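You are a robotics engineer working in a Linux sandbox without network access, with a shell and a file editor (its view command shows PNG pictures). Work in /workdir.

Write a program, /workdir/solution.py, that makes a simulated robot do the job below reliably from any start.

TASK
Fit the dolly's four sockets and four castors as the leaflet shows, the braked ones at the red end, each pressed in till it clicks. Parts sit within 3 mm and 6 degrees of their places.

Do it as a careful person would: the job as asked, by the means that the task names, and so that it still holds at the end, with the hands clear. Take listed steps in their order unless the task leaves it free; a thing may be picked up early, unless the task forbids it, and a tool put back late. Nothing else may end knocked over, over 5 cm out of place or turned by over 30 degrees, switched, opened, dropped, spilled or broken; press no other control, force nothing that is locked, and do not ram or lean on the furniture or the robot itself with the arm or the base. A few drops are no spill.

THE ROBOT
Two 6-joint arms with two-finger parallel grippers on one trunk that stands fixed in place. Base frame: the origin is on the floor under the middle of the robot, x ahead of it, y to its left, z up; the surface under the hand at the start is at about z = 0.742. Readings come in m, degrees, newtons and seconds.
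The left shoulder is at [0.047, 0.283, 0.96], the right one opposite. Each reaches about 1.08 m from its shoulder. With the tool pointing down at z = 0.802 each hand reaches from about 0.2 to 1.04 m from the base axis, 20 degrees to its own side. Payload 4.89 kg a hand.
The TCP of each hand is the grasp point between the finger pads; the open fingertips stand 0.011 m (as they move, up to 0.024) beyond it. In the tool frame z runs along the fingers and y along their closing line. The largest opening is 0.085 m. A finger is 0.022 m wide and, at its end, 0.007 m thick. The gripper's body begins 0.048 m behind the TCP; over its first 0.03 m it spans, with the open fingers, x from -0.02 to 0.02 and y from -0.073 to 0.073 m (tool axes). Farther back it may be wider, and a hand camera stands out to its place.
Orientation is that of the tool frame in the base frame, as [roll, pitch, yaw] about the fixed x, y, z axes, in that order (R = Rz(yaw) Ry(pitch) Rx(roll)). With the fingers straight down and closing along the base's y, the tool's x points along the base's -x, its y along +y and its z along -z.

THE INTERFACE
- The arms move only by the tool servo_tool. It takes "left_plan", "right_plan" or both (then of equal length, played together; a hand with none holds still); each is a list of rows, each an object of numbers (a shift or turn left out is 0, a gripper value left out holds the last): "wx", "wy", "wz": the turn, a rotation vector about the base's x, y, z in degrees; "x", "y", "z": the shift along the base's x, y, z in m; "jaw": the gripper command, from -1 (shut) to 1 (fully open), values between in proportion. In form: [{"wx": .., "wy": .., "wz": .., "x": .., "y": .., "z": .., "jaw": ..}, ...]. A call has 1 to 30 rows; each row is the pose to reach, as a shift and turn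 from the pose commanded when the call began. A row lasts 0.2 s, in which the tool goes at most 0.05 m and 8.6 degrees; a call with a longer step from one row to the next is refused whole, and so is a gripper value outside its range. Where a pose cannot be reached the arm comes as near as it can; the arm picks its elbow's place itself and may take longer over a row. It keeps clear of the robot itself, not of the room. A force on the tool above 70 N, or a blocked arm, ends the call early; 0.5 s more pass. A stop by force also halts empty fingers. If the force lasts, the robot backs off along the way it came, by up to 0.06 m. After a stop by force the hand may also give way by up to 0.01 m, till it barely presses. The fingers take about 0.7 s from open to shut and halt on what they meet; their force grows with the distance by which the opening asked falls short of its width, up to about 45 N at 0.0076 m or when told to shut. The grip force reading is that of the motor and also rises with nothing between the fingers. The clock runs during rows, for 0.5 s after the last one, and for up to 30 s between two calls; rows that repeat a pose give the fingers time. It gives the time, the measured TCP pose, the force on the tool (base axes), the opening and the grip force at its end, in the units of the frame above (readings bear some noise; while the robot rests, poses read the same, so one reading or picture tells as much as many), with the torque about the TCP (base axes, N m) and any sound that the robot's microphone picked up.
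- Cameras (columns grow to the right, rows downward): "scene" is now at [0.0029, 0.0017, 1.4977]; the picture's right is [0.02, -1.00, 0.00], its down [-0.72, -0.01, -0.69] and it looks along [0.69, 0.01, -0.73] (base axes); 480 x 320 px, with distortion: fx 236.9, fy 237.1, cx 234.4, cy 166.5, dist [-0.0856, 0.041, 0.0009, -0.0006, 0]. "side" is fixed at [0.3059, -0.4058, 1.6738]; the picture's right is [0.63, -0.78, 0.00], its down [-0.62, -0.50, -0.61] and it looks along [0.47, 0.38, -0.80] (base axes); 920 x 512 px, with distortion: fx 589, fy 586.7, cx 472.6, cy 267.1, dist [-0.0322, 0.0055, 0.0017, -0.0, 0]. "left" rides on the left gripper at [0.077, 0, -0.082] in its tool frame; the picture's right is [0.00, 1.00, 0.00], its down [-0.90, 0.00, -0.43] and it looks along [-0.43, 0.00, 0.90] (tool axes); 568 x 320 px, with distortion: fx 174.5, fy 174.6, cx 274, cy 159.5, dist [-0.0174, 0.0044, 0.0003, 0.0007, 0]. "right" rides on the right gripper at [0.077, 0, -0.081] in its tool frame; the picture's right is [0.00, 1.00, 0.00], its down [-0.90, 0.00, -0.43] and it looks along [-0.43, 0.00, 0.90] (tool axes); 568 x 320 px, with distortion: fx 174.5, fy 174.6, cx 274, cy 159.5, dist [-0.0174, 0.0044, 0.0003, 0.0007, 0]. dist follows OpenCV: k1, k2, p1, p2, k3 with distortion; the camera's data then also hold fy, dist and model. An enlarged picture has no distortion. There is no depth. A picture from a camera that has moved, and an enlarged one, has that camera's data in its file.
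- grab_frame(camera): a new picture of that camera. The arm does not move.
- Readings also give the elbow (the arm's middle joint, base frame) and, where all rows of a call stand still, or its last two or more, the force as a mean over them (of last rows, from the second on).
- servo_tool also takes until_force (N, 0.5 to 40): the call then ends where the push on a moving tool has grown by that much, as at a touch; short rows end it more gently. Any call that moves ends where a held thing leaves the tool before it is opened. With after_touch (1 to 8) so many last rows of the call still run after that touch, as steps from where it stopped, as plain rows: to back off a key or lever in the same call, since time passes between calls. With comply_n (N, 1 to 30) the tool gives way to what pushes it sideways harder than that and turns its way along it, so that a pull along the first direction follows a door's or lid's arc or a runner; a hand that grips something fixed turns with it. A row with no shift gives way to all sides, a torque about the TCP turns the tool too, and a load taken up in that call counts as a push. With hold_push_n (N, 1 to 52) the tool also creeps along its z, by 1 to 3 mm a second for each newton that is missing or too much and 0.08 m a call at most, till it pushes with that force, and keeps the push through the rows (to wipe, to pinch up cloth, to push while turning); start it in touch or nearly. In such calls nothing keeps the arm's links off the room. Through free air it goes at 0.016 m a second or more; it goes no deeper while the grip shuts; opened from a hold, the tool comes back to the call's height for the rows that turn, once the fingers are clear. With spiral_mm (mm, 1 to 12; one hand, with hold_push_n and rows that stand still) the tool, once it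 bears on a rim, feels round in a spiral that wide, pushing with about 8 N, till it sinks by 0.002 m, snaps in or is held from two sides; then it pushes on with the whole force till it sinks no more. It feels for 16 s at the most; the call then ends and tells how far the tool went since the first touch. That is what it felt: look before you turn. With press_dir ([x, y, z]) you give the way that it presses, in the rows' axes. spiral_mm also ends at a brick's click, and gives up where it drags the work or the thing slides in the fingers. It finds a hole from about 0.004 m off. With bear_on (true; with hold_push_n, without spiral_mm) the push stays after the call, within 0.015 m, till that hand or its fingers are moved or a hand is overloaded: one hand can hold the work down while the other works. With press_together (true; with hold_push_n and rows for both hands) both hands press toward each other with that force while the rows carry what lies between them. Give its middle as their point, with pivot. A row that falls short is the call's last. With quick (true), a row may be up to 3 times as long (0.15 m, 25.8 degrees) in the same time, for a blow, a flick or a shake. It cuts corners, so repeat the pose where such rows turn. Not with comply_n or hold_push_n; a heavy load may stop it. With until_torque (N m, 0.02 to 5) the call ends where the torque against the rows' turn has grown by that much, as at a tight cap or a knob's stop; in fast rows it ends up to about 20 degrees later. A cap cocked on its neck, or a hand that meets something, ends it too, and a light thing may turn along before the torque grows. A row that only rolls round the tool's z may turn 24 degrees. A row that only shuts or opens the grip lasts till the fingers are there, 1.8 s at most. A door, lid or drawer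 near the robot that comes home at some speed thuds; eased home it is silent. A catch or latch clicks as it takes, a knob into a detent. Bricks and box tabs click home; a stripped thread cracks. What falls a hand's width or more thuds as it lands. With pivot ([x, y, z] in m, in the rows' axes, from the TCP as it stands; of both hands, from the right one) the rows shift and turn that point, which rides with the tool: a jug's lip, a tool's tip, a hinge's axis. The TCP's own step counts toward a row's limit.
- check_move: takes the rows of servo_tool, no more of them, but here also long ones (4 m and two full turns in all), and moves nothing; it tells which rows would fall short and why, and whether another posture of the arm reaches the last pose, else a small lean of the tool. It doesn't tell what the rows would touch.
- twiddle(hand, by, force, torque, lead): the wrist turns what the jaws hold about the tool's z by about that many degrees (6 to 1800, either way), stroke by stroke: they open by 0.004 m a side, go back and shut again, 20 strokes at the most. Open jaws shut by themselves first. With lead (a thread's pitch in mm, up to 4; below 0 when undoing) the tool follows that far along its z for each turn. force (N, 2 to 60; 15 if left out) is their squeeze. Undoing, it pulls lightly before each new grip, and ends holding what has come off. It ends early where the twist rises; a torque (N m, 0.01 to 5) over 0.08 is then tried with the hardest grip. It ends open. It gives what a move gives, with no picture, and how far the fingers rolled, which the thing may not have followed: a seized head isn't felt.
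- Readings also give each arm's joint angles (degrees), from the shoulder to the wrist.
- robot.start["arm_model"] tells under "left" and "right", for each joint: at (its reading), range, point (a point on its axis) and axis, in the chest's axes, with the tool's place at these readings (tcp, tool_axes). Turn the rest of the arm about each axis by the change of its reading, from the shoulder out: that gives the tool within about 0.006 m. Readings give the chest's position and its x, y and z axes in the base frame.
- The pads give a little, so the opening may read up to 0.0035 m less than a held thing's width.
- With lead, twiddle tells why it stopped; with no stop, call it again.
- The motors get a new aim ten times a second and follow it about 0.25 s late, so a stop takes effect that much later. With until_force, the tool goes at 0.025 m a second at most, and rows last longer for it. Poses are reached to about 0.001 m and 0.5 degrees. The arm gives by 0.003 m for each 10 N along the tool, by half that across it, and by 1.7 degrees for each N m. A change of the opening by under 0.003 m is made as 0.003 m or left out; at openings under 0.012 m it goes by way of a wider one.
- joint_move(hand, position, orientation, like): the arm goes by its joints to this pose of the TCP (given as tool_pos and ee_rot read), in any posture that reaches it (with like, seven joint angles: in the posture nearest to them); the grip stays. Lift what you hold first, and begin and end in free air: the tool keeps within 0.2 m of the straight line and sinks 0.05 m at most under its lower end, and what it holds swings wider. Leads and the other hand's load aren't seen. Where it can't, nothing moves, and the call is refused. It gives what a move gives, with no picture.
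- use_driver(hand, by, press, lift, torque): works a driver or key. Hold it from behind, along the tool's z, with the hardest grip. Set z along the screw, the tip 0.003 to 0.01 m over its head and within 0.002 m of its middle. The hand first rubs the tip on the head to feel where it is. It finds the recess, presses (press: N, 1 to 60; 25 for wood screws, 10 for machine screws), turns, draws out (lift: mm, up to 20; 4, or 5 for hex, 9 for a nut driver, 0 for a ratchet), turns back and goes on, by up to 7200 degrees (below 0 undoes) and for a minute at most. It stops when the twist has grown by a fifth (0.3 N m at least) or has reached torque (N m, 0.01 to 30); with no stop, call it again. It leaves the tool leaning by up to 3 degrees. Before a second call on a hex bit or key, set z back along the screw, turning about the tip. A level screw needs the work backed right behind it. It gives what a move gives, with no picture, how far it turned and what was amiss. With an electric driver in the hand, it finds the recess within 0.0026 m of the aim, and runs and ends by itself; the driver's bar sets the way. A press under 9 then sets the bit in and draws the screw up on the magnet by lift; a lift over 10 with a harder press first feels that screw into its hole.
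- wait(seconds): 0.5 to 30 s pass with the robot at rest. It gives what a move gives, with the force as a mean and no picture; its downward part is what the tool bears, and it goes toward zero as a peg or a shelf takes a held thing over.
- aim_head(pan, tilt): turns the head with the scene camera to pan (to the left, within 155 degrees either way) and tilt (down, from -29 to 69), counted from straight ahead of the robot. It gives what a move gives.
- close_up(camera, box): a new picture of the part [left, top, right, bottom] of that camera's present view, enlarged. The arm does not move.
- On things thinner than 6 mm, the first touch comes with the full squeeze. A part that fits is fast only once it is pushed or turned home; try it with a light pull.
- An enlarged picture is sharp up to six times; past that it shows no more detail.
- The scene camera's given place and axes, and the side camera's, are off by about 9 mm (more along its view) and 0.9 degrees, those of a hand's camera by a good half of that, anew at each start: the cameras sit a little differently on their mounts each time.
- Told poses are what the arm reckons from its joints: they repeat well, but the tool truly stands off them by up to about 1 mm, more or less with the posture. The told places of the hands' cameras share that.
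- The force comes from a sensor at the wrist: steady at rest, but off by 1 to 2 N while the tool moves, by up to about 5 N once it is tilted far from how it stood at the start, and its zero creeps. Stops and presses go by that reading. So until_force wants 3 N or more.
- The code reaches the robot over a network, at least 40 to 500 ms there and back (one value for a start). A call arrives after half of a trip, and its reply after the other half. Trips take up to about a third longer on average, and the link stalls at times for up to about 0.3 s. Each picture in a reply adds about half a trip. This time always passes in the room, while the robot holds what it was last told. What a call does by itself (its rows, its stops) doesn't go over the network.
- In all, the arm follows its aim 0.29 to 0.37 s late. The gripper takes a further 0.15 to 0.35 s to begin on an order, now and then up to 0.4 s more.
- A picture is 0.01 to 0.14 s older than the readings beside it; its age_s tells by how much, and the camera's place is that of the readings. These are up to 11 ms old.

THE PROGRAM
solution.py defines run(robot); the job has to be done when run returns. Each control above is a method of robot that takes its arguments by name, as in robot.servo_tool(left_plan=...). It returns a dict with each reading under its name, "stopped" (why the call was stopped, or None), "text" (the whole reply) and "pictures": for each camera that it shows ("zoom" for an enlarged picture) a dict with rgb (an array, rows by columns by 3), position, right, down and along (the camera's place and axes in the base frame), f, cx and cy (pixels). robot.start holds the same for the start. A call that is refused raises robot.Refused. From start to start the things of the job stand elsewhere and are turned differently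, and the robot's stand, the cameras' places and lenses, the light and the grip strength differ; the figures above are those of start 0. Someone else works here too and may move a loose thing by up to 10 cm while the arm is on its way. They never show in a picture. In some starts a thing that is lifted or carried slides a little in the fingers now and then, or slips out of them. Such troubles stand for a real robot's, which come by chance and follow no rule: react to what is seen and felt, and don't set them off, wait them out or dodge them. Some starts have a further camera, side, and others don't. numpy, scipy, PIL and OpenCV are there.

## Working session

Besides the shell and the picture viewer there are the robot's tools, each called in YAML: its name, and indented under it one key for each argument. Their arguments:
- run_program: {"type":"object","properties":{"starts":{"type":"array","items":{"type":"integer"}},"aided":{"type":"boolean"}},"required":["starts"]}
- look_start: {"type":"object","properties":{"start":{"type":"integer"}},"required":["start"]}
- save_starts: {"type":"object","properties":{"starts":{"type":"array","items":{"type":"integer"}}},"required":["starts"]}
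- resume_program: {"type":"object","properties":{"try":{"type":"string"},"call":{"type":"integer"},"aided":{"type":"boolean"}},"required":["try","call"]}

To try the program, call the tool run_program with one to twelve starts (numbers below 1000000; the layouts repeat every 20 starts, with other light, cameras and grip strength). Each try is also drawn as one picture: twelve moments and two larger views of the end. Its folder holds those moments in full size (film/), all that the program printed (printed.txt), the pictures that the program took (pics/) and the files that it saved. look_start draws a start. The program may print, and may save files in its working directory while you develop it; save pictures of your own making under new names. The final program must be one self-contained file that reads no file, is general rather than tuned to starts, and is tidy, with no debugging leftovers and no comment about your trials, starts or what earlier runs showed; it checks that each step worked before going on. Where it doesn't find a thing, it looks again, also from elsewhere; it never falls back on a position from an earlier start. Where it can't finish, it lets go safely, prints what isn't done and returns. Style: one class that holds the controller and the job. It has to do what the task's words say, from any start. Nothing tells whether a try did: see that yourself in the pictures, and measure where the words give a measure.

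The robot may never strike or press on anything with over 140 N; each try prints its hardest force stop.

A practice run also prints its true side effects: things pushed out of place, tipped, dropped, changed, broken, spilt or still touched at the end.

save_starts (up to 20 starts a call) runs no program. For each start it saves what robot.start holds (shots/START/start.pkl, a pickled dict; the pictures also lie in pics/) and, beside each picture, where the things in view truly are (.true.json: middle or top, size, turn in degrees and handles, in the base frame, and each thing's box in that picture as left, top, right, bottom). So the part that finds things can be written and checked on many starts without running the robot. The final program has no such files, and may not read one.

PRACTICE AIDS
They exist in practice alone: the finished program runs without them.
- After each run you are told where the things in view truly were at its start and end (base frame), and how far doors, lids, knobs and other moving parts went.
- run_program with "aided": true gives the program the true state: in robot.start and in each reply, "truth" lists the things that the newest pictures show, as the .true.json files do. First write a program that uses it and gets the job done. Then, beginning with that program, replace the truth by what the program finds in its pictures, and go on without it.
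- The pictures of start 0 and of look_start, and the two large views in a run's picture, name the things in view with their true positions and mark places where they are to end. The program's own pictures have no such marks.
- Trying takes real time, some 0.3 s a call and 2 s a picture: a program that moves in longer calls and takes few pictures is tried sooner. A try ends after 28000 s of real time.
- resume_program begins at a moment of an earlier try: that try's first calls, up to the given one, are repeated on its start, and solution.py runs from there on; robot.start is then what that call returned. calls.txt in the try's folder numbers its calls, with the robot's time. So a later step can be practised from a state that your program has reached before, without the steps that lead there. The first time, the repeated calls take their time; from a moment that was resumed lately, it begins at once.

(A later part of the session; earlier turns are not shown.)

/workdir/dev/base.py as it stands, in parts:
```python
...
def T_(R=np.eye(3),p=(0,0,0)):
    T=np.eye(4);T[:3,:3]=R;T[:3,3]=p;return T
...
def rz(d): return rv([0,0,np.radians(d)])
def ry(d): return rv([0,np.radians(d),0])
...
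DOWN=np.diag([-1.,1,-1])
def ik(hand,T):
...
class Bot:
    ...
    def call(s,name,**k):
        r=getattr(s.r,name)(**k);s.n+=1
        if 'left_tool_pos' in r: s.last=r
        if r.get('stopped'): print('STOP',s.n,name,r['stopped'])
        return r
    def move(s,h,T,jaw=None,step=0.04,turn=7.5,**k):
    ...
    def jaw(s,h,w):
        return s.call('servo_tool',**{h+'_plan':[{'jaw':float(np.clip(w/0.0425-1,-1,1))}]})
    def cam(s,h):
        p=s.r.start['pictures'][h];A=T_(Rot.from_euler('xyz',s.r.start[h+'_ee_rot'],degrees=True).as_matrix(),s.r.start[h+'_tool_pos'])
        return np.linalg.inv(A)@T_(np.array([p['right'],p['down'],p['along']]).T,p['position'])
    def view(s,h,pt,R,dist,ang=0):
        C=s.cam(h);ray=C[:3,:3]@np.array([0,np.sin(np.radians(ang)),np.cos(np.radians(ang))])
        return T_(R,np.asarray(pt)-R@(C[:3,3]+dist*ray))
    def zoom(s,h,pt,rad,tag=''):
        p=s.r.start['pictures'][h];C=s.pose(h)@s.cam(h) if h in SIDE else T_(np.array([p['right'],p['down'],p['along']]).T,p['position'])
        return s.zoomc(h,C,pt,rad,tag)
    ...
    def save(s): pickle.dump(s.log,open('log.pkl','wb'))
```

View /workdir/tmp/a.png

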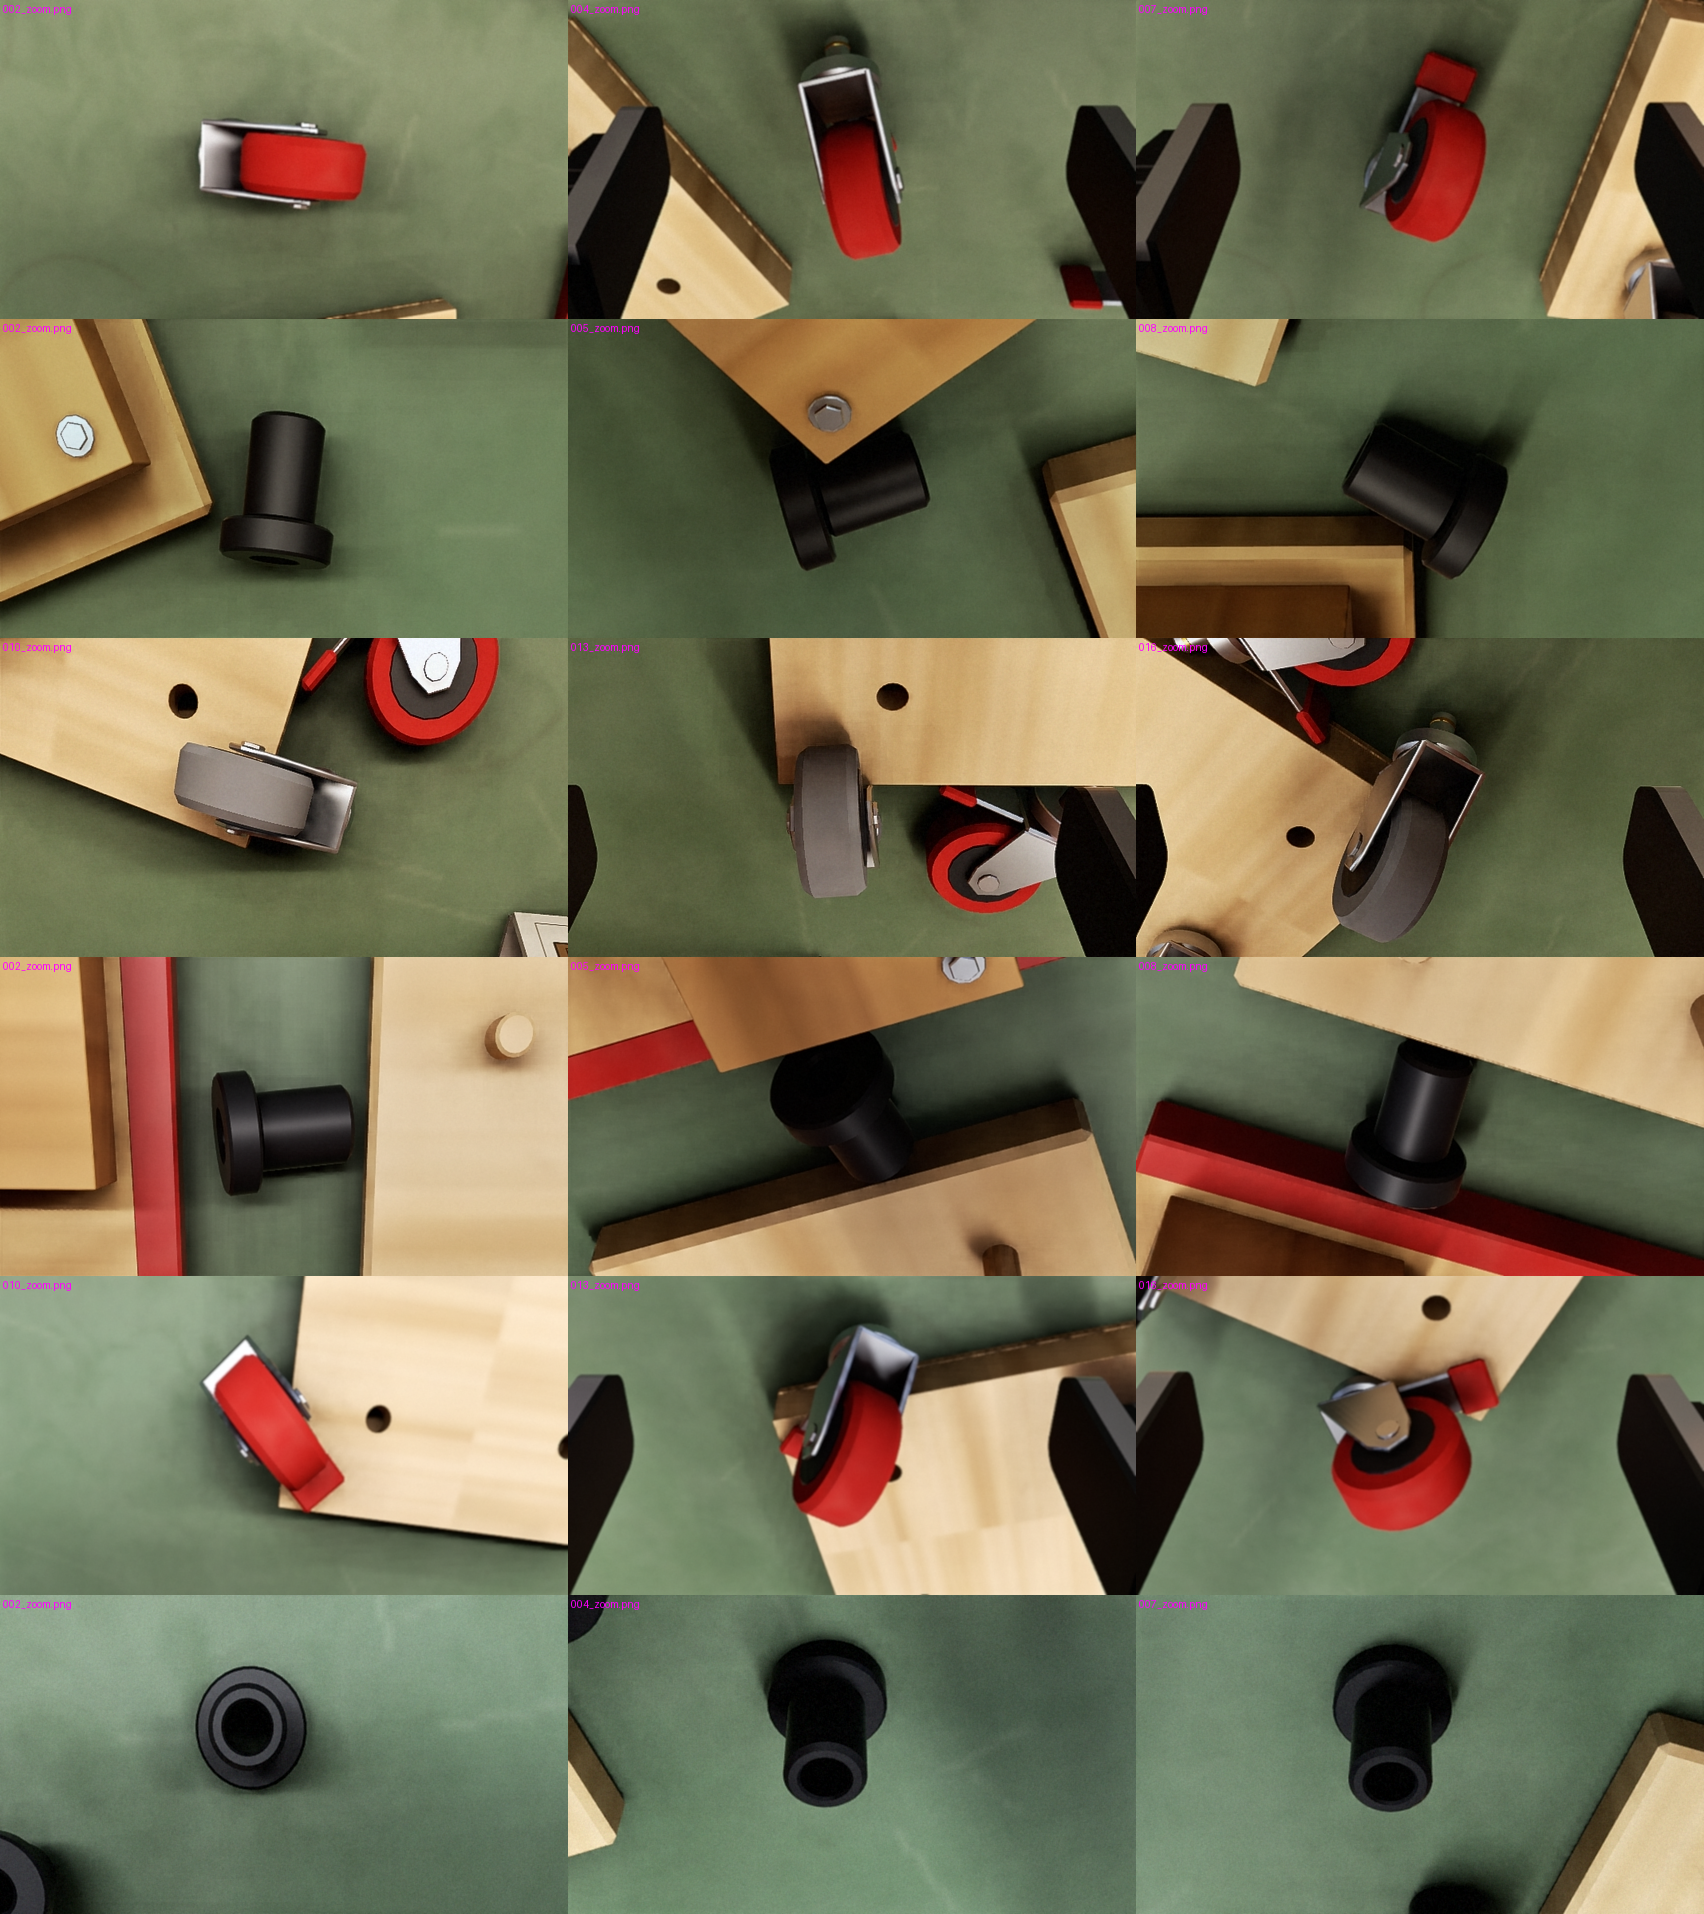

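View /workdir/tmp/b.png

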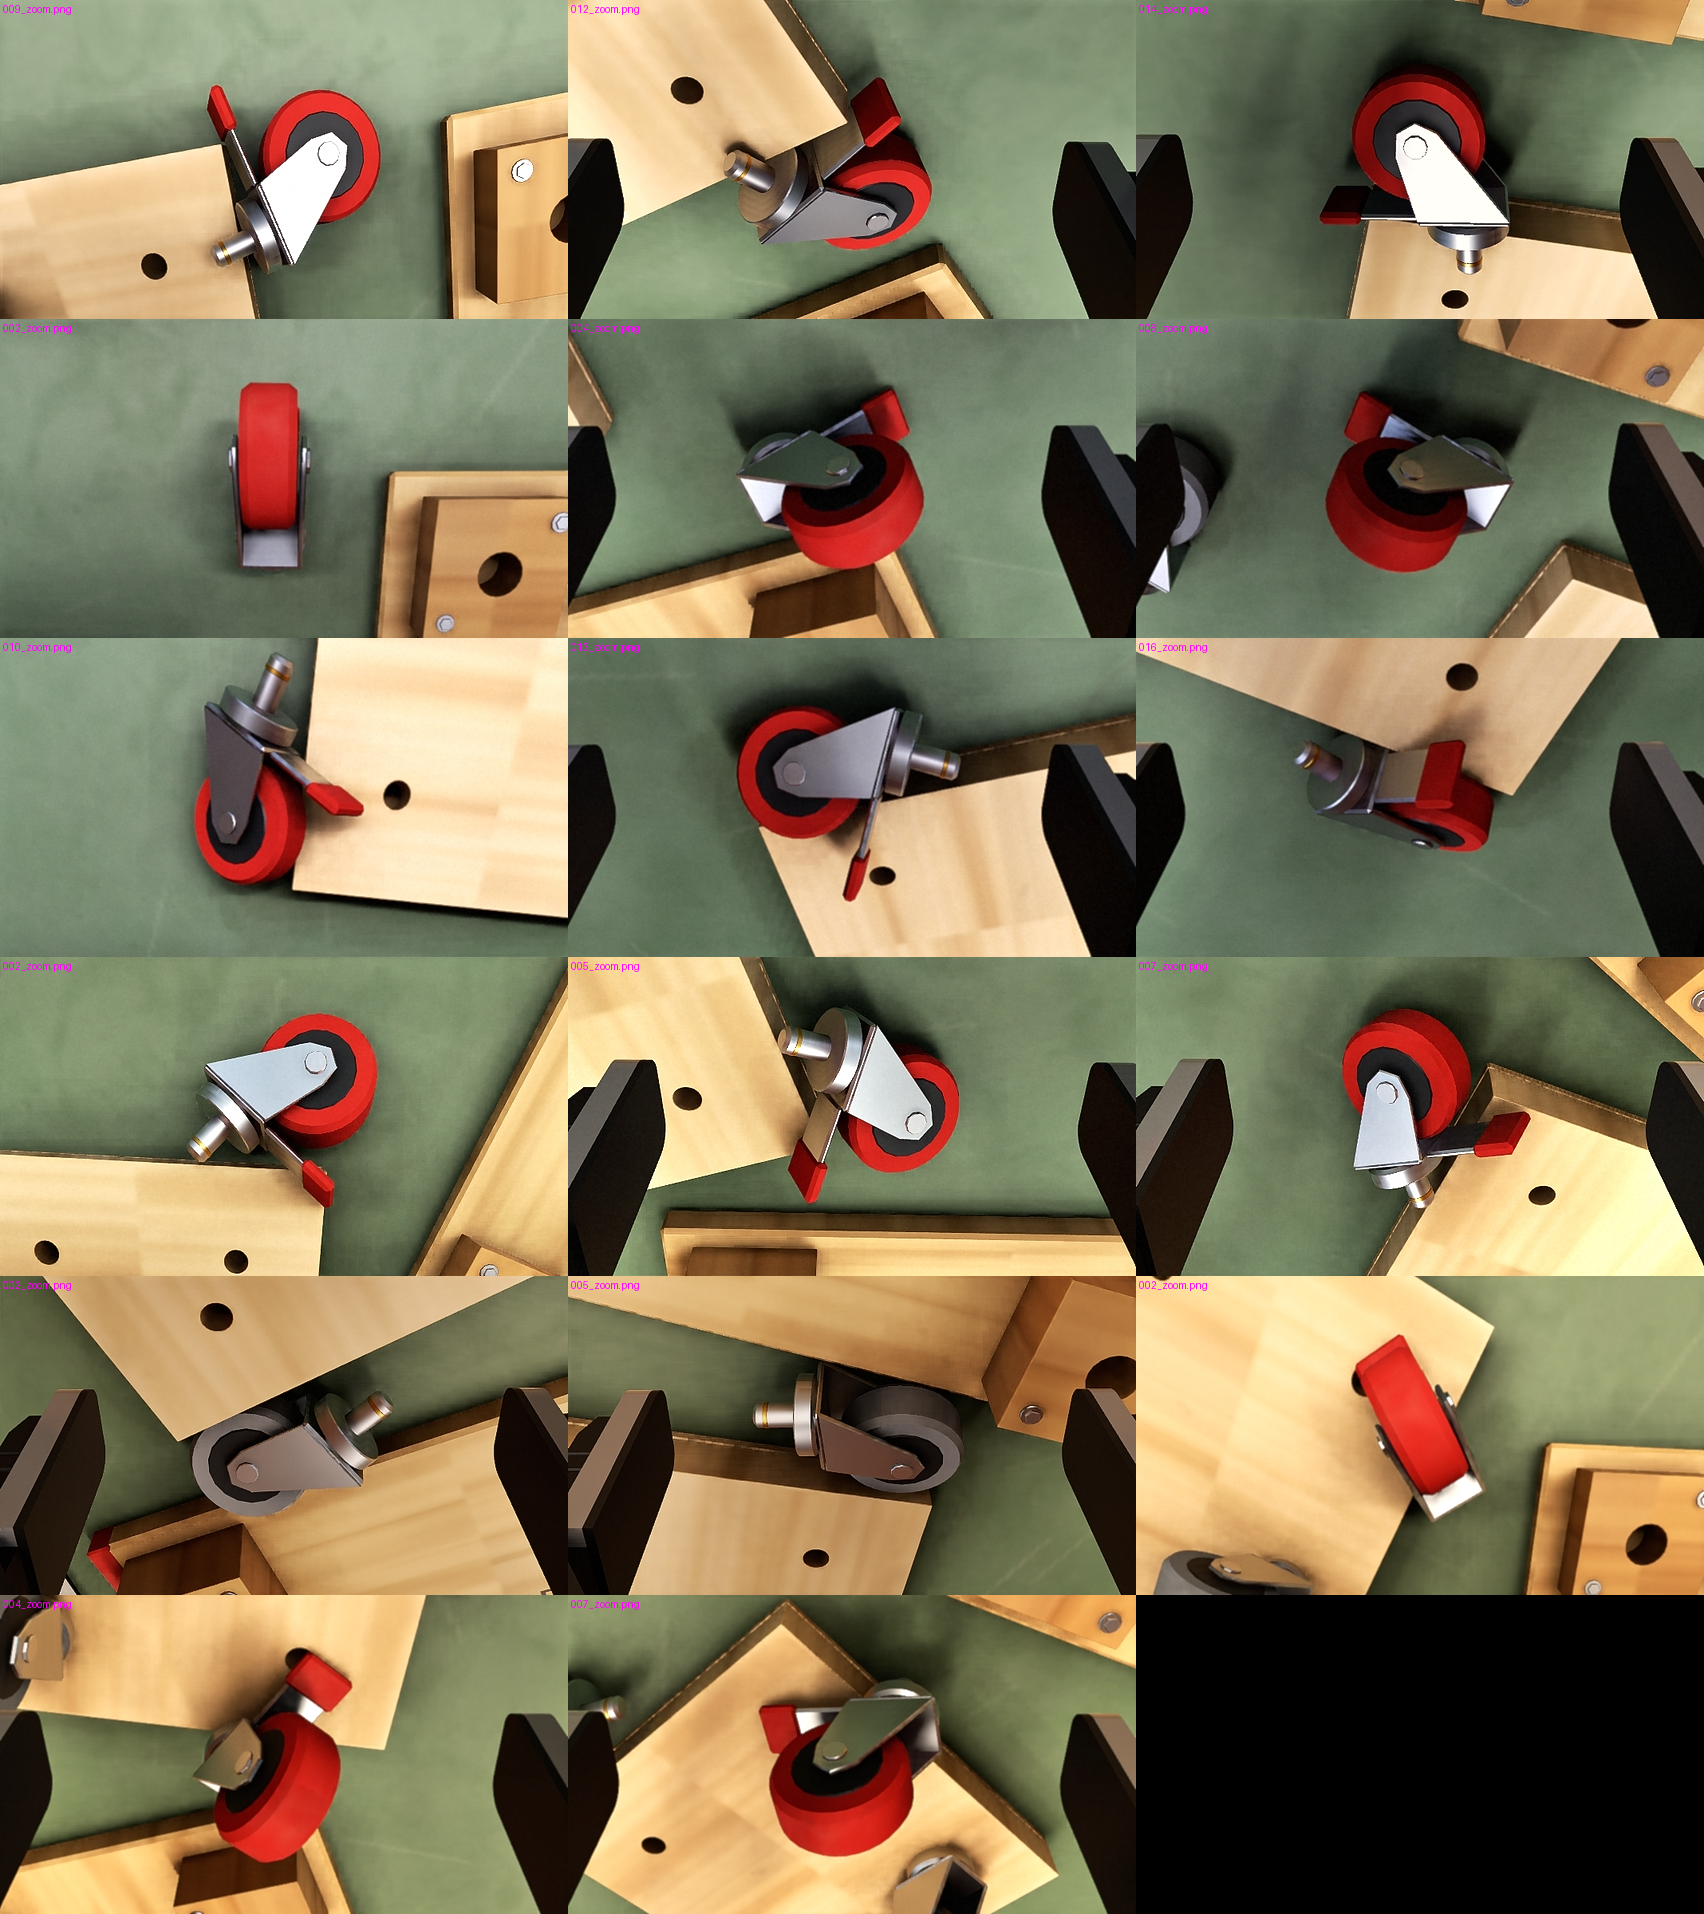

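```bash
cd /workdir; cat > dev/exp2.py <<'E'
def run(robot):
    b=Bot(robot);tr=robot.start['truth']
    def look(h,c,rad,tag,views,dist):
        for yaw,tilt,ang in views:
            T=b.view(h,c,rz(yaw)@ry(-tilt)@DOWN,dist,ang)
            if ik(h,T) is None: print('skip');continue
            b.move(h,T);b.zoom(h,c,rad,tag)
    V=((0,0,-25),(90,0,10),(-90,0,10),(0,20,0))
    for i,t in enumerate(tr):
        c=np.array(t['centre']);nm=t['name']
        if nm.endswith('castor'): look('right',c,0.052,f'{nm}:{i}',V,0.2)
    B=tr[0];R=rz(B['yaw'])
    for k,(sx,sy) in enumerate(((1,1),(1,-1))):
        look('right',np.array(B['centre'])+R@[0.13*sx,0.085*sy,0.021],0.055,f'block{k}',V[:3],0.2)
    look('right',np.array(B['centre']),0.2,'board',V[:3],0.35)
    look('right',np.array(tr[-1]['centre']),0.13,'cholder',V[:2],0.3)
    b.move('right',T_(DOWN,[0.5,-0.35,1.05]))
    for i,t in enumerate(tr[1:3]): look('left',np.array(t['centre']),0.025,f'socket:{i+1}',V[:3],0.18)
    look('left',np.array(tr[-2]['centre']),0.1,'sholder',V[:3],0.25)
    for k,(sx,sy) in enumerate(((-1,1),(-1,-1))):
        look('left',np.array(B['centre'])+R@[0.13*sx,0.085*sy,0.021],0.055,f'block{k+2}',V[:3],0.2)
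    look('left',np.array(B['centre']),0.2,'board',V[:3],0.35)
    T=T_(DOWN,[0.55,0.1,0.9]);b.move('left',T)
    for w in (0.085,0.056,0.028,0.0):
        b.jaw('left',w);b.zoom('left',T[:3,3],0.04,'fingers')
        r=b.call('close_up',camera='side',box=[190,270,370,400]) if 0 else None
        b.zoom('side',T[:3,3]+[0,0,0.05],0.1,'fingers')
        b.zoom('scene',T[:3,3]+[0,0,0.05],0.1,'fingers')
    T=T_(rz(90)@DOWN,[0.55,0.1,0.9]);b.move('left',T);b.zoom('scene',T[:3,3]+[0,0,0.07],0.13,'fingers')
    T=T_(ry(-45)@DOWN,[0.6,0.1,0.9]);b.move('left',T);b.zoom('side',T[:3,3]+[-0.1,0,0.1],0.2,'fingers')
    b.save()
E
cat dev/base.py dev/exp2.py > solution.py
```

```text
(no output)
```

run_program:
  starts: [0]
  aided: true

```text
start 0: the program ran to its end; ended at 225 s after 115 calls; force stops 0; side effects: none; picture: runs/005_start0/film.png
truly, at the start (base frame, m): dolly board middle [0.782, 0.033, 0.763], turned -96.0 degrees; castor socket middle [0.757, 0.428, 0.758], turned -34.0 degrees; castor socket middle [0.818, 0.44, 0.758], turned 110.0 degrees; castor socket middle [0.756, 0.25, 0.758], turned 127.0 degrees; castor socket middle [0.888, 0.279, 0.758], turned -102.0 degrees; braked castor middle [0.741, -0.232, 0.789], turned -88.0 degrees; braked castor middle [0.903, -0.429, 0.756], turned 72.0 degrees; plain castor middle [0.844, -0.221, 0.789], turned -88.0 degrees; plain castor middle [0.583, -0.219, 0.757], turned 15.0 degrees; socket holder middle [0.725, 0.329, 0.756], turned -86.0 degrees; castor holder middle [0.794, -0.254, 0.754], turned -88.0 degrees
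truly, at the end (base frame, m): dolly board middle [0.782, 0.033, 0.763], turned -96.0 degrees; castor socket middle [0.757, 0.428, 0.758], turned -34.0 degrees; castor socket middle [0.818, 0.44, 0.758], turned 110.0 degrees; castor socket middle [0.756, 0.25, 0.758], turned 127.0 degrees; castor socket middle [0.888, 0.279, 0.758], turned -102.0 degrees; braked castor middle [0.741, -0.232, 0.789], turned -88.0 degrees; braked castor middle [0.903, -0.429, 0.756], turned 72.0 degrees; plain castor middle [0.844, -0.221, 0.789], turned -88.0 degrees; plain castor middle [0.583, -0.219, 0.757], turned 15.0 degrees; socket holder middle [0.725, 0.329, 0.756], turned -86.0 degrees; castor holder middle [0.794, -0.254, 0.754], turned -88.0 degrees
skip
skip
skip
skip
skip
skip
```

```bash
cd /workdir; python3 -c "
import pickle
L=pickle.load(open('runs/005_start0/log.pkl','rb'))
print([(i,l['tag']) for i,l in enumerate(L)])
from PIL import Image
import numpy as np
F=[l for l in L if l['tag']=='fingers']
ims=[Image.fromarray(l['rgb']).resize((568,int(568*l['rgb'].shape[0]/l['rgb'].shape[1]))) for l in F]
sel=[0,3,6,9,2,8,11,12,13]
M=Image.new('RGB',(568*3,330+380*2))
for k,i in enumerate(sel): M.paste(ims[i],((k%3)*568,[0,330,710][k//3]))
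M.save('tmp/a.png')
"
```

```text
[(0, 'braked castor:5'), (1, 'braked castor:5'), (2, 'braked castor:5'), (3, 'braked castor:5'), (4, 'braked castor:6'), (5, 'braked castor:6'), (6, 'braked castor:6'), (7, 'plain castor:7'), (8, 'plain castor:7'), (9, 'plain castor:7'), (10, 'plain castor:7'), (11, 'plain castor:8'), (12, 'plain castor:8'), (13, 'plain castor:8'), (14, 'plain castor:8'), (15, 'block0'), (16, 'block0'), (17, 'block1'), (18, 'block1'), (19, 'block1'), (20, 'board'), (21, 'cholder'), (22, 'cholder'), (23, 'socket:1'), (24, 'socket:1'), (25, 'socket:1'), (26, 'socket:2'), (27, 'socket:2'), (28, 'socket:2'), (29, 'sholder'), (30, 'sholder'), (31, 'sholder'), (32, 'block2'), (33, 'block2'), (34, 'block3'), (35, 'block3'), (36, 'block3'), (37, 'board'), (38, 'board'), (39, 'fingers'), (40, 'fingers'), (41, 'fingers'), (42, 'fingers'), (43, 'fingers'), (44, 'fingers'), (45, 'fingers'), (46, 'fingers'), (47, 'fingers'), (48, 'fingers'), (49, 'fingers'), (50, 'fingers'), (51, 'fingers'), (52, 'fingers')]
```

View /workdir/tmp/a.png

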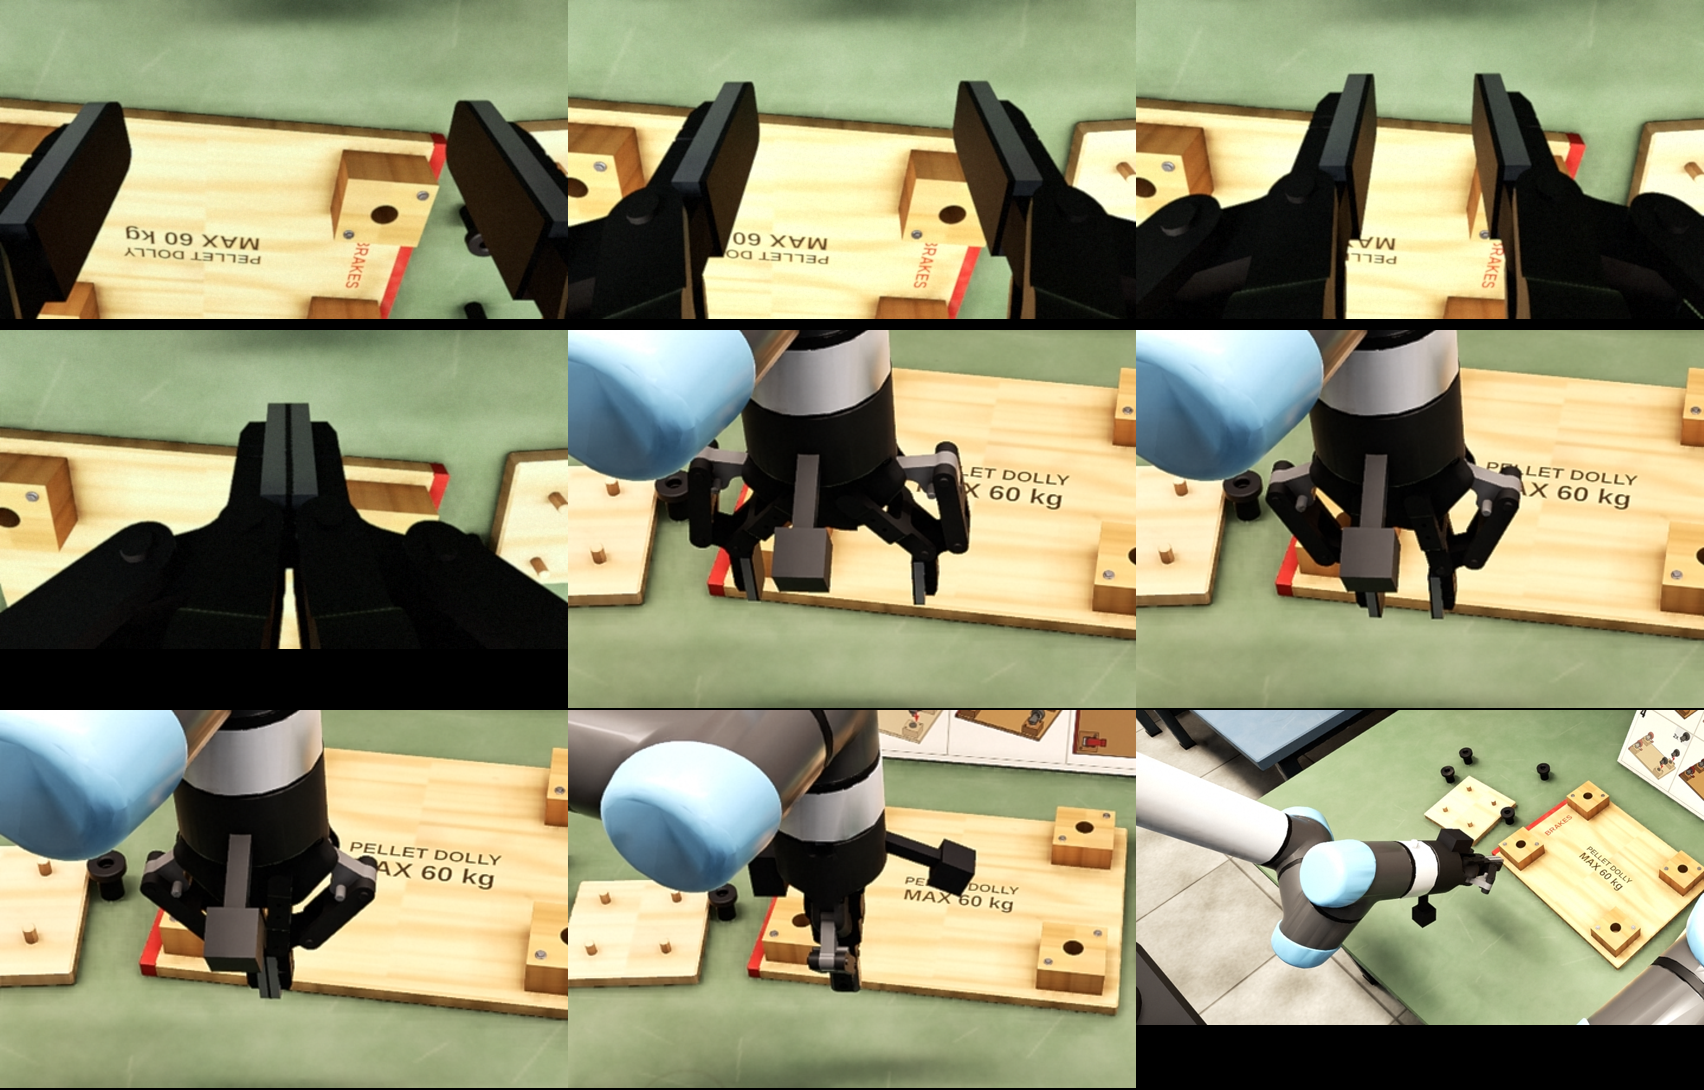

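```bash
cd /workdir; cat > tmp/t.py <<'E'
import sys;sys.path.insert(0,'dev')
from base import *
L=pickle.load(open('runs/005_start0/log.pkl','rb'))
def rect(l,o,ex,ey,half,px,step=0.01):
    n=int(2*half*px);g=(np.arange(n)-n/2)/px
    X,Y=np.meshgrid(g,-g);P=np.array(o)+X[...,None]*ex+Y[...,None]*ey
    q=(P-l['position'])@np.array([l['right'],l['down'],l['along']]).T
    im=cv2.remap(l['rgb'],(l['cx']+l['f']*q[...,0]/q[...,2]).astype('f4'),(l['cy']+l['f']*q[...,1]/q[...,2]).astype('f4'),cv2.INTER_CUBIC)
    ov=im.copy()
    for k in range(-int(half/step),int(half/step)+1):
        c=int(n/2+k*step*px);cv2.line(ov,(c,0),(c,n),(255,255,0),1);cv2.line(ov,(0,c),(n,c),(255,255,0),1)
    im=cv2.addWeighted(im,.7,ov,.3,0)
    for k in range(-int(half/step),int(half/step)+1):
        c=int(n/2+k*step*px);cv2.putText(im,str(int(round(k*step*1000))),(c,12),0,.4,(0,255,255));cv2.putText(im,str(int(round(-k*step*1000))),(0,c),0,.4,(0,255,255))
    return im
R=rz(72);a=rect(L[4],[0.903,-0.429,0.756],R[:,0],R[:,1],0.05,8000)
R=rz(15);b=rect(L[11],[0.583,-0.219,0.771],R[:,0],R[:,1],0.05,8000)
R=rz(-96);c=rect(L[37],[0.782,0.033,0.784],R[:,0],R[:,1],0.2,2000,0.02)
R=rz(-88);d=rect(L[0],[0.741,-0.232,0.805],R[:,0],R[:,1],0.05,8000)
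cv2.imwrite('tmp/a.png',np.vstack([np.hstack([a,b]),np.hstack([c,d])])[...,::-1])
E
python3 tmp/t.py
```

```text
(no output)
```

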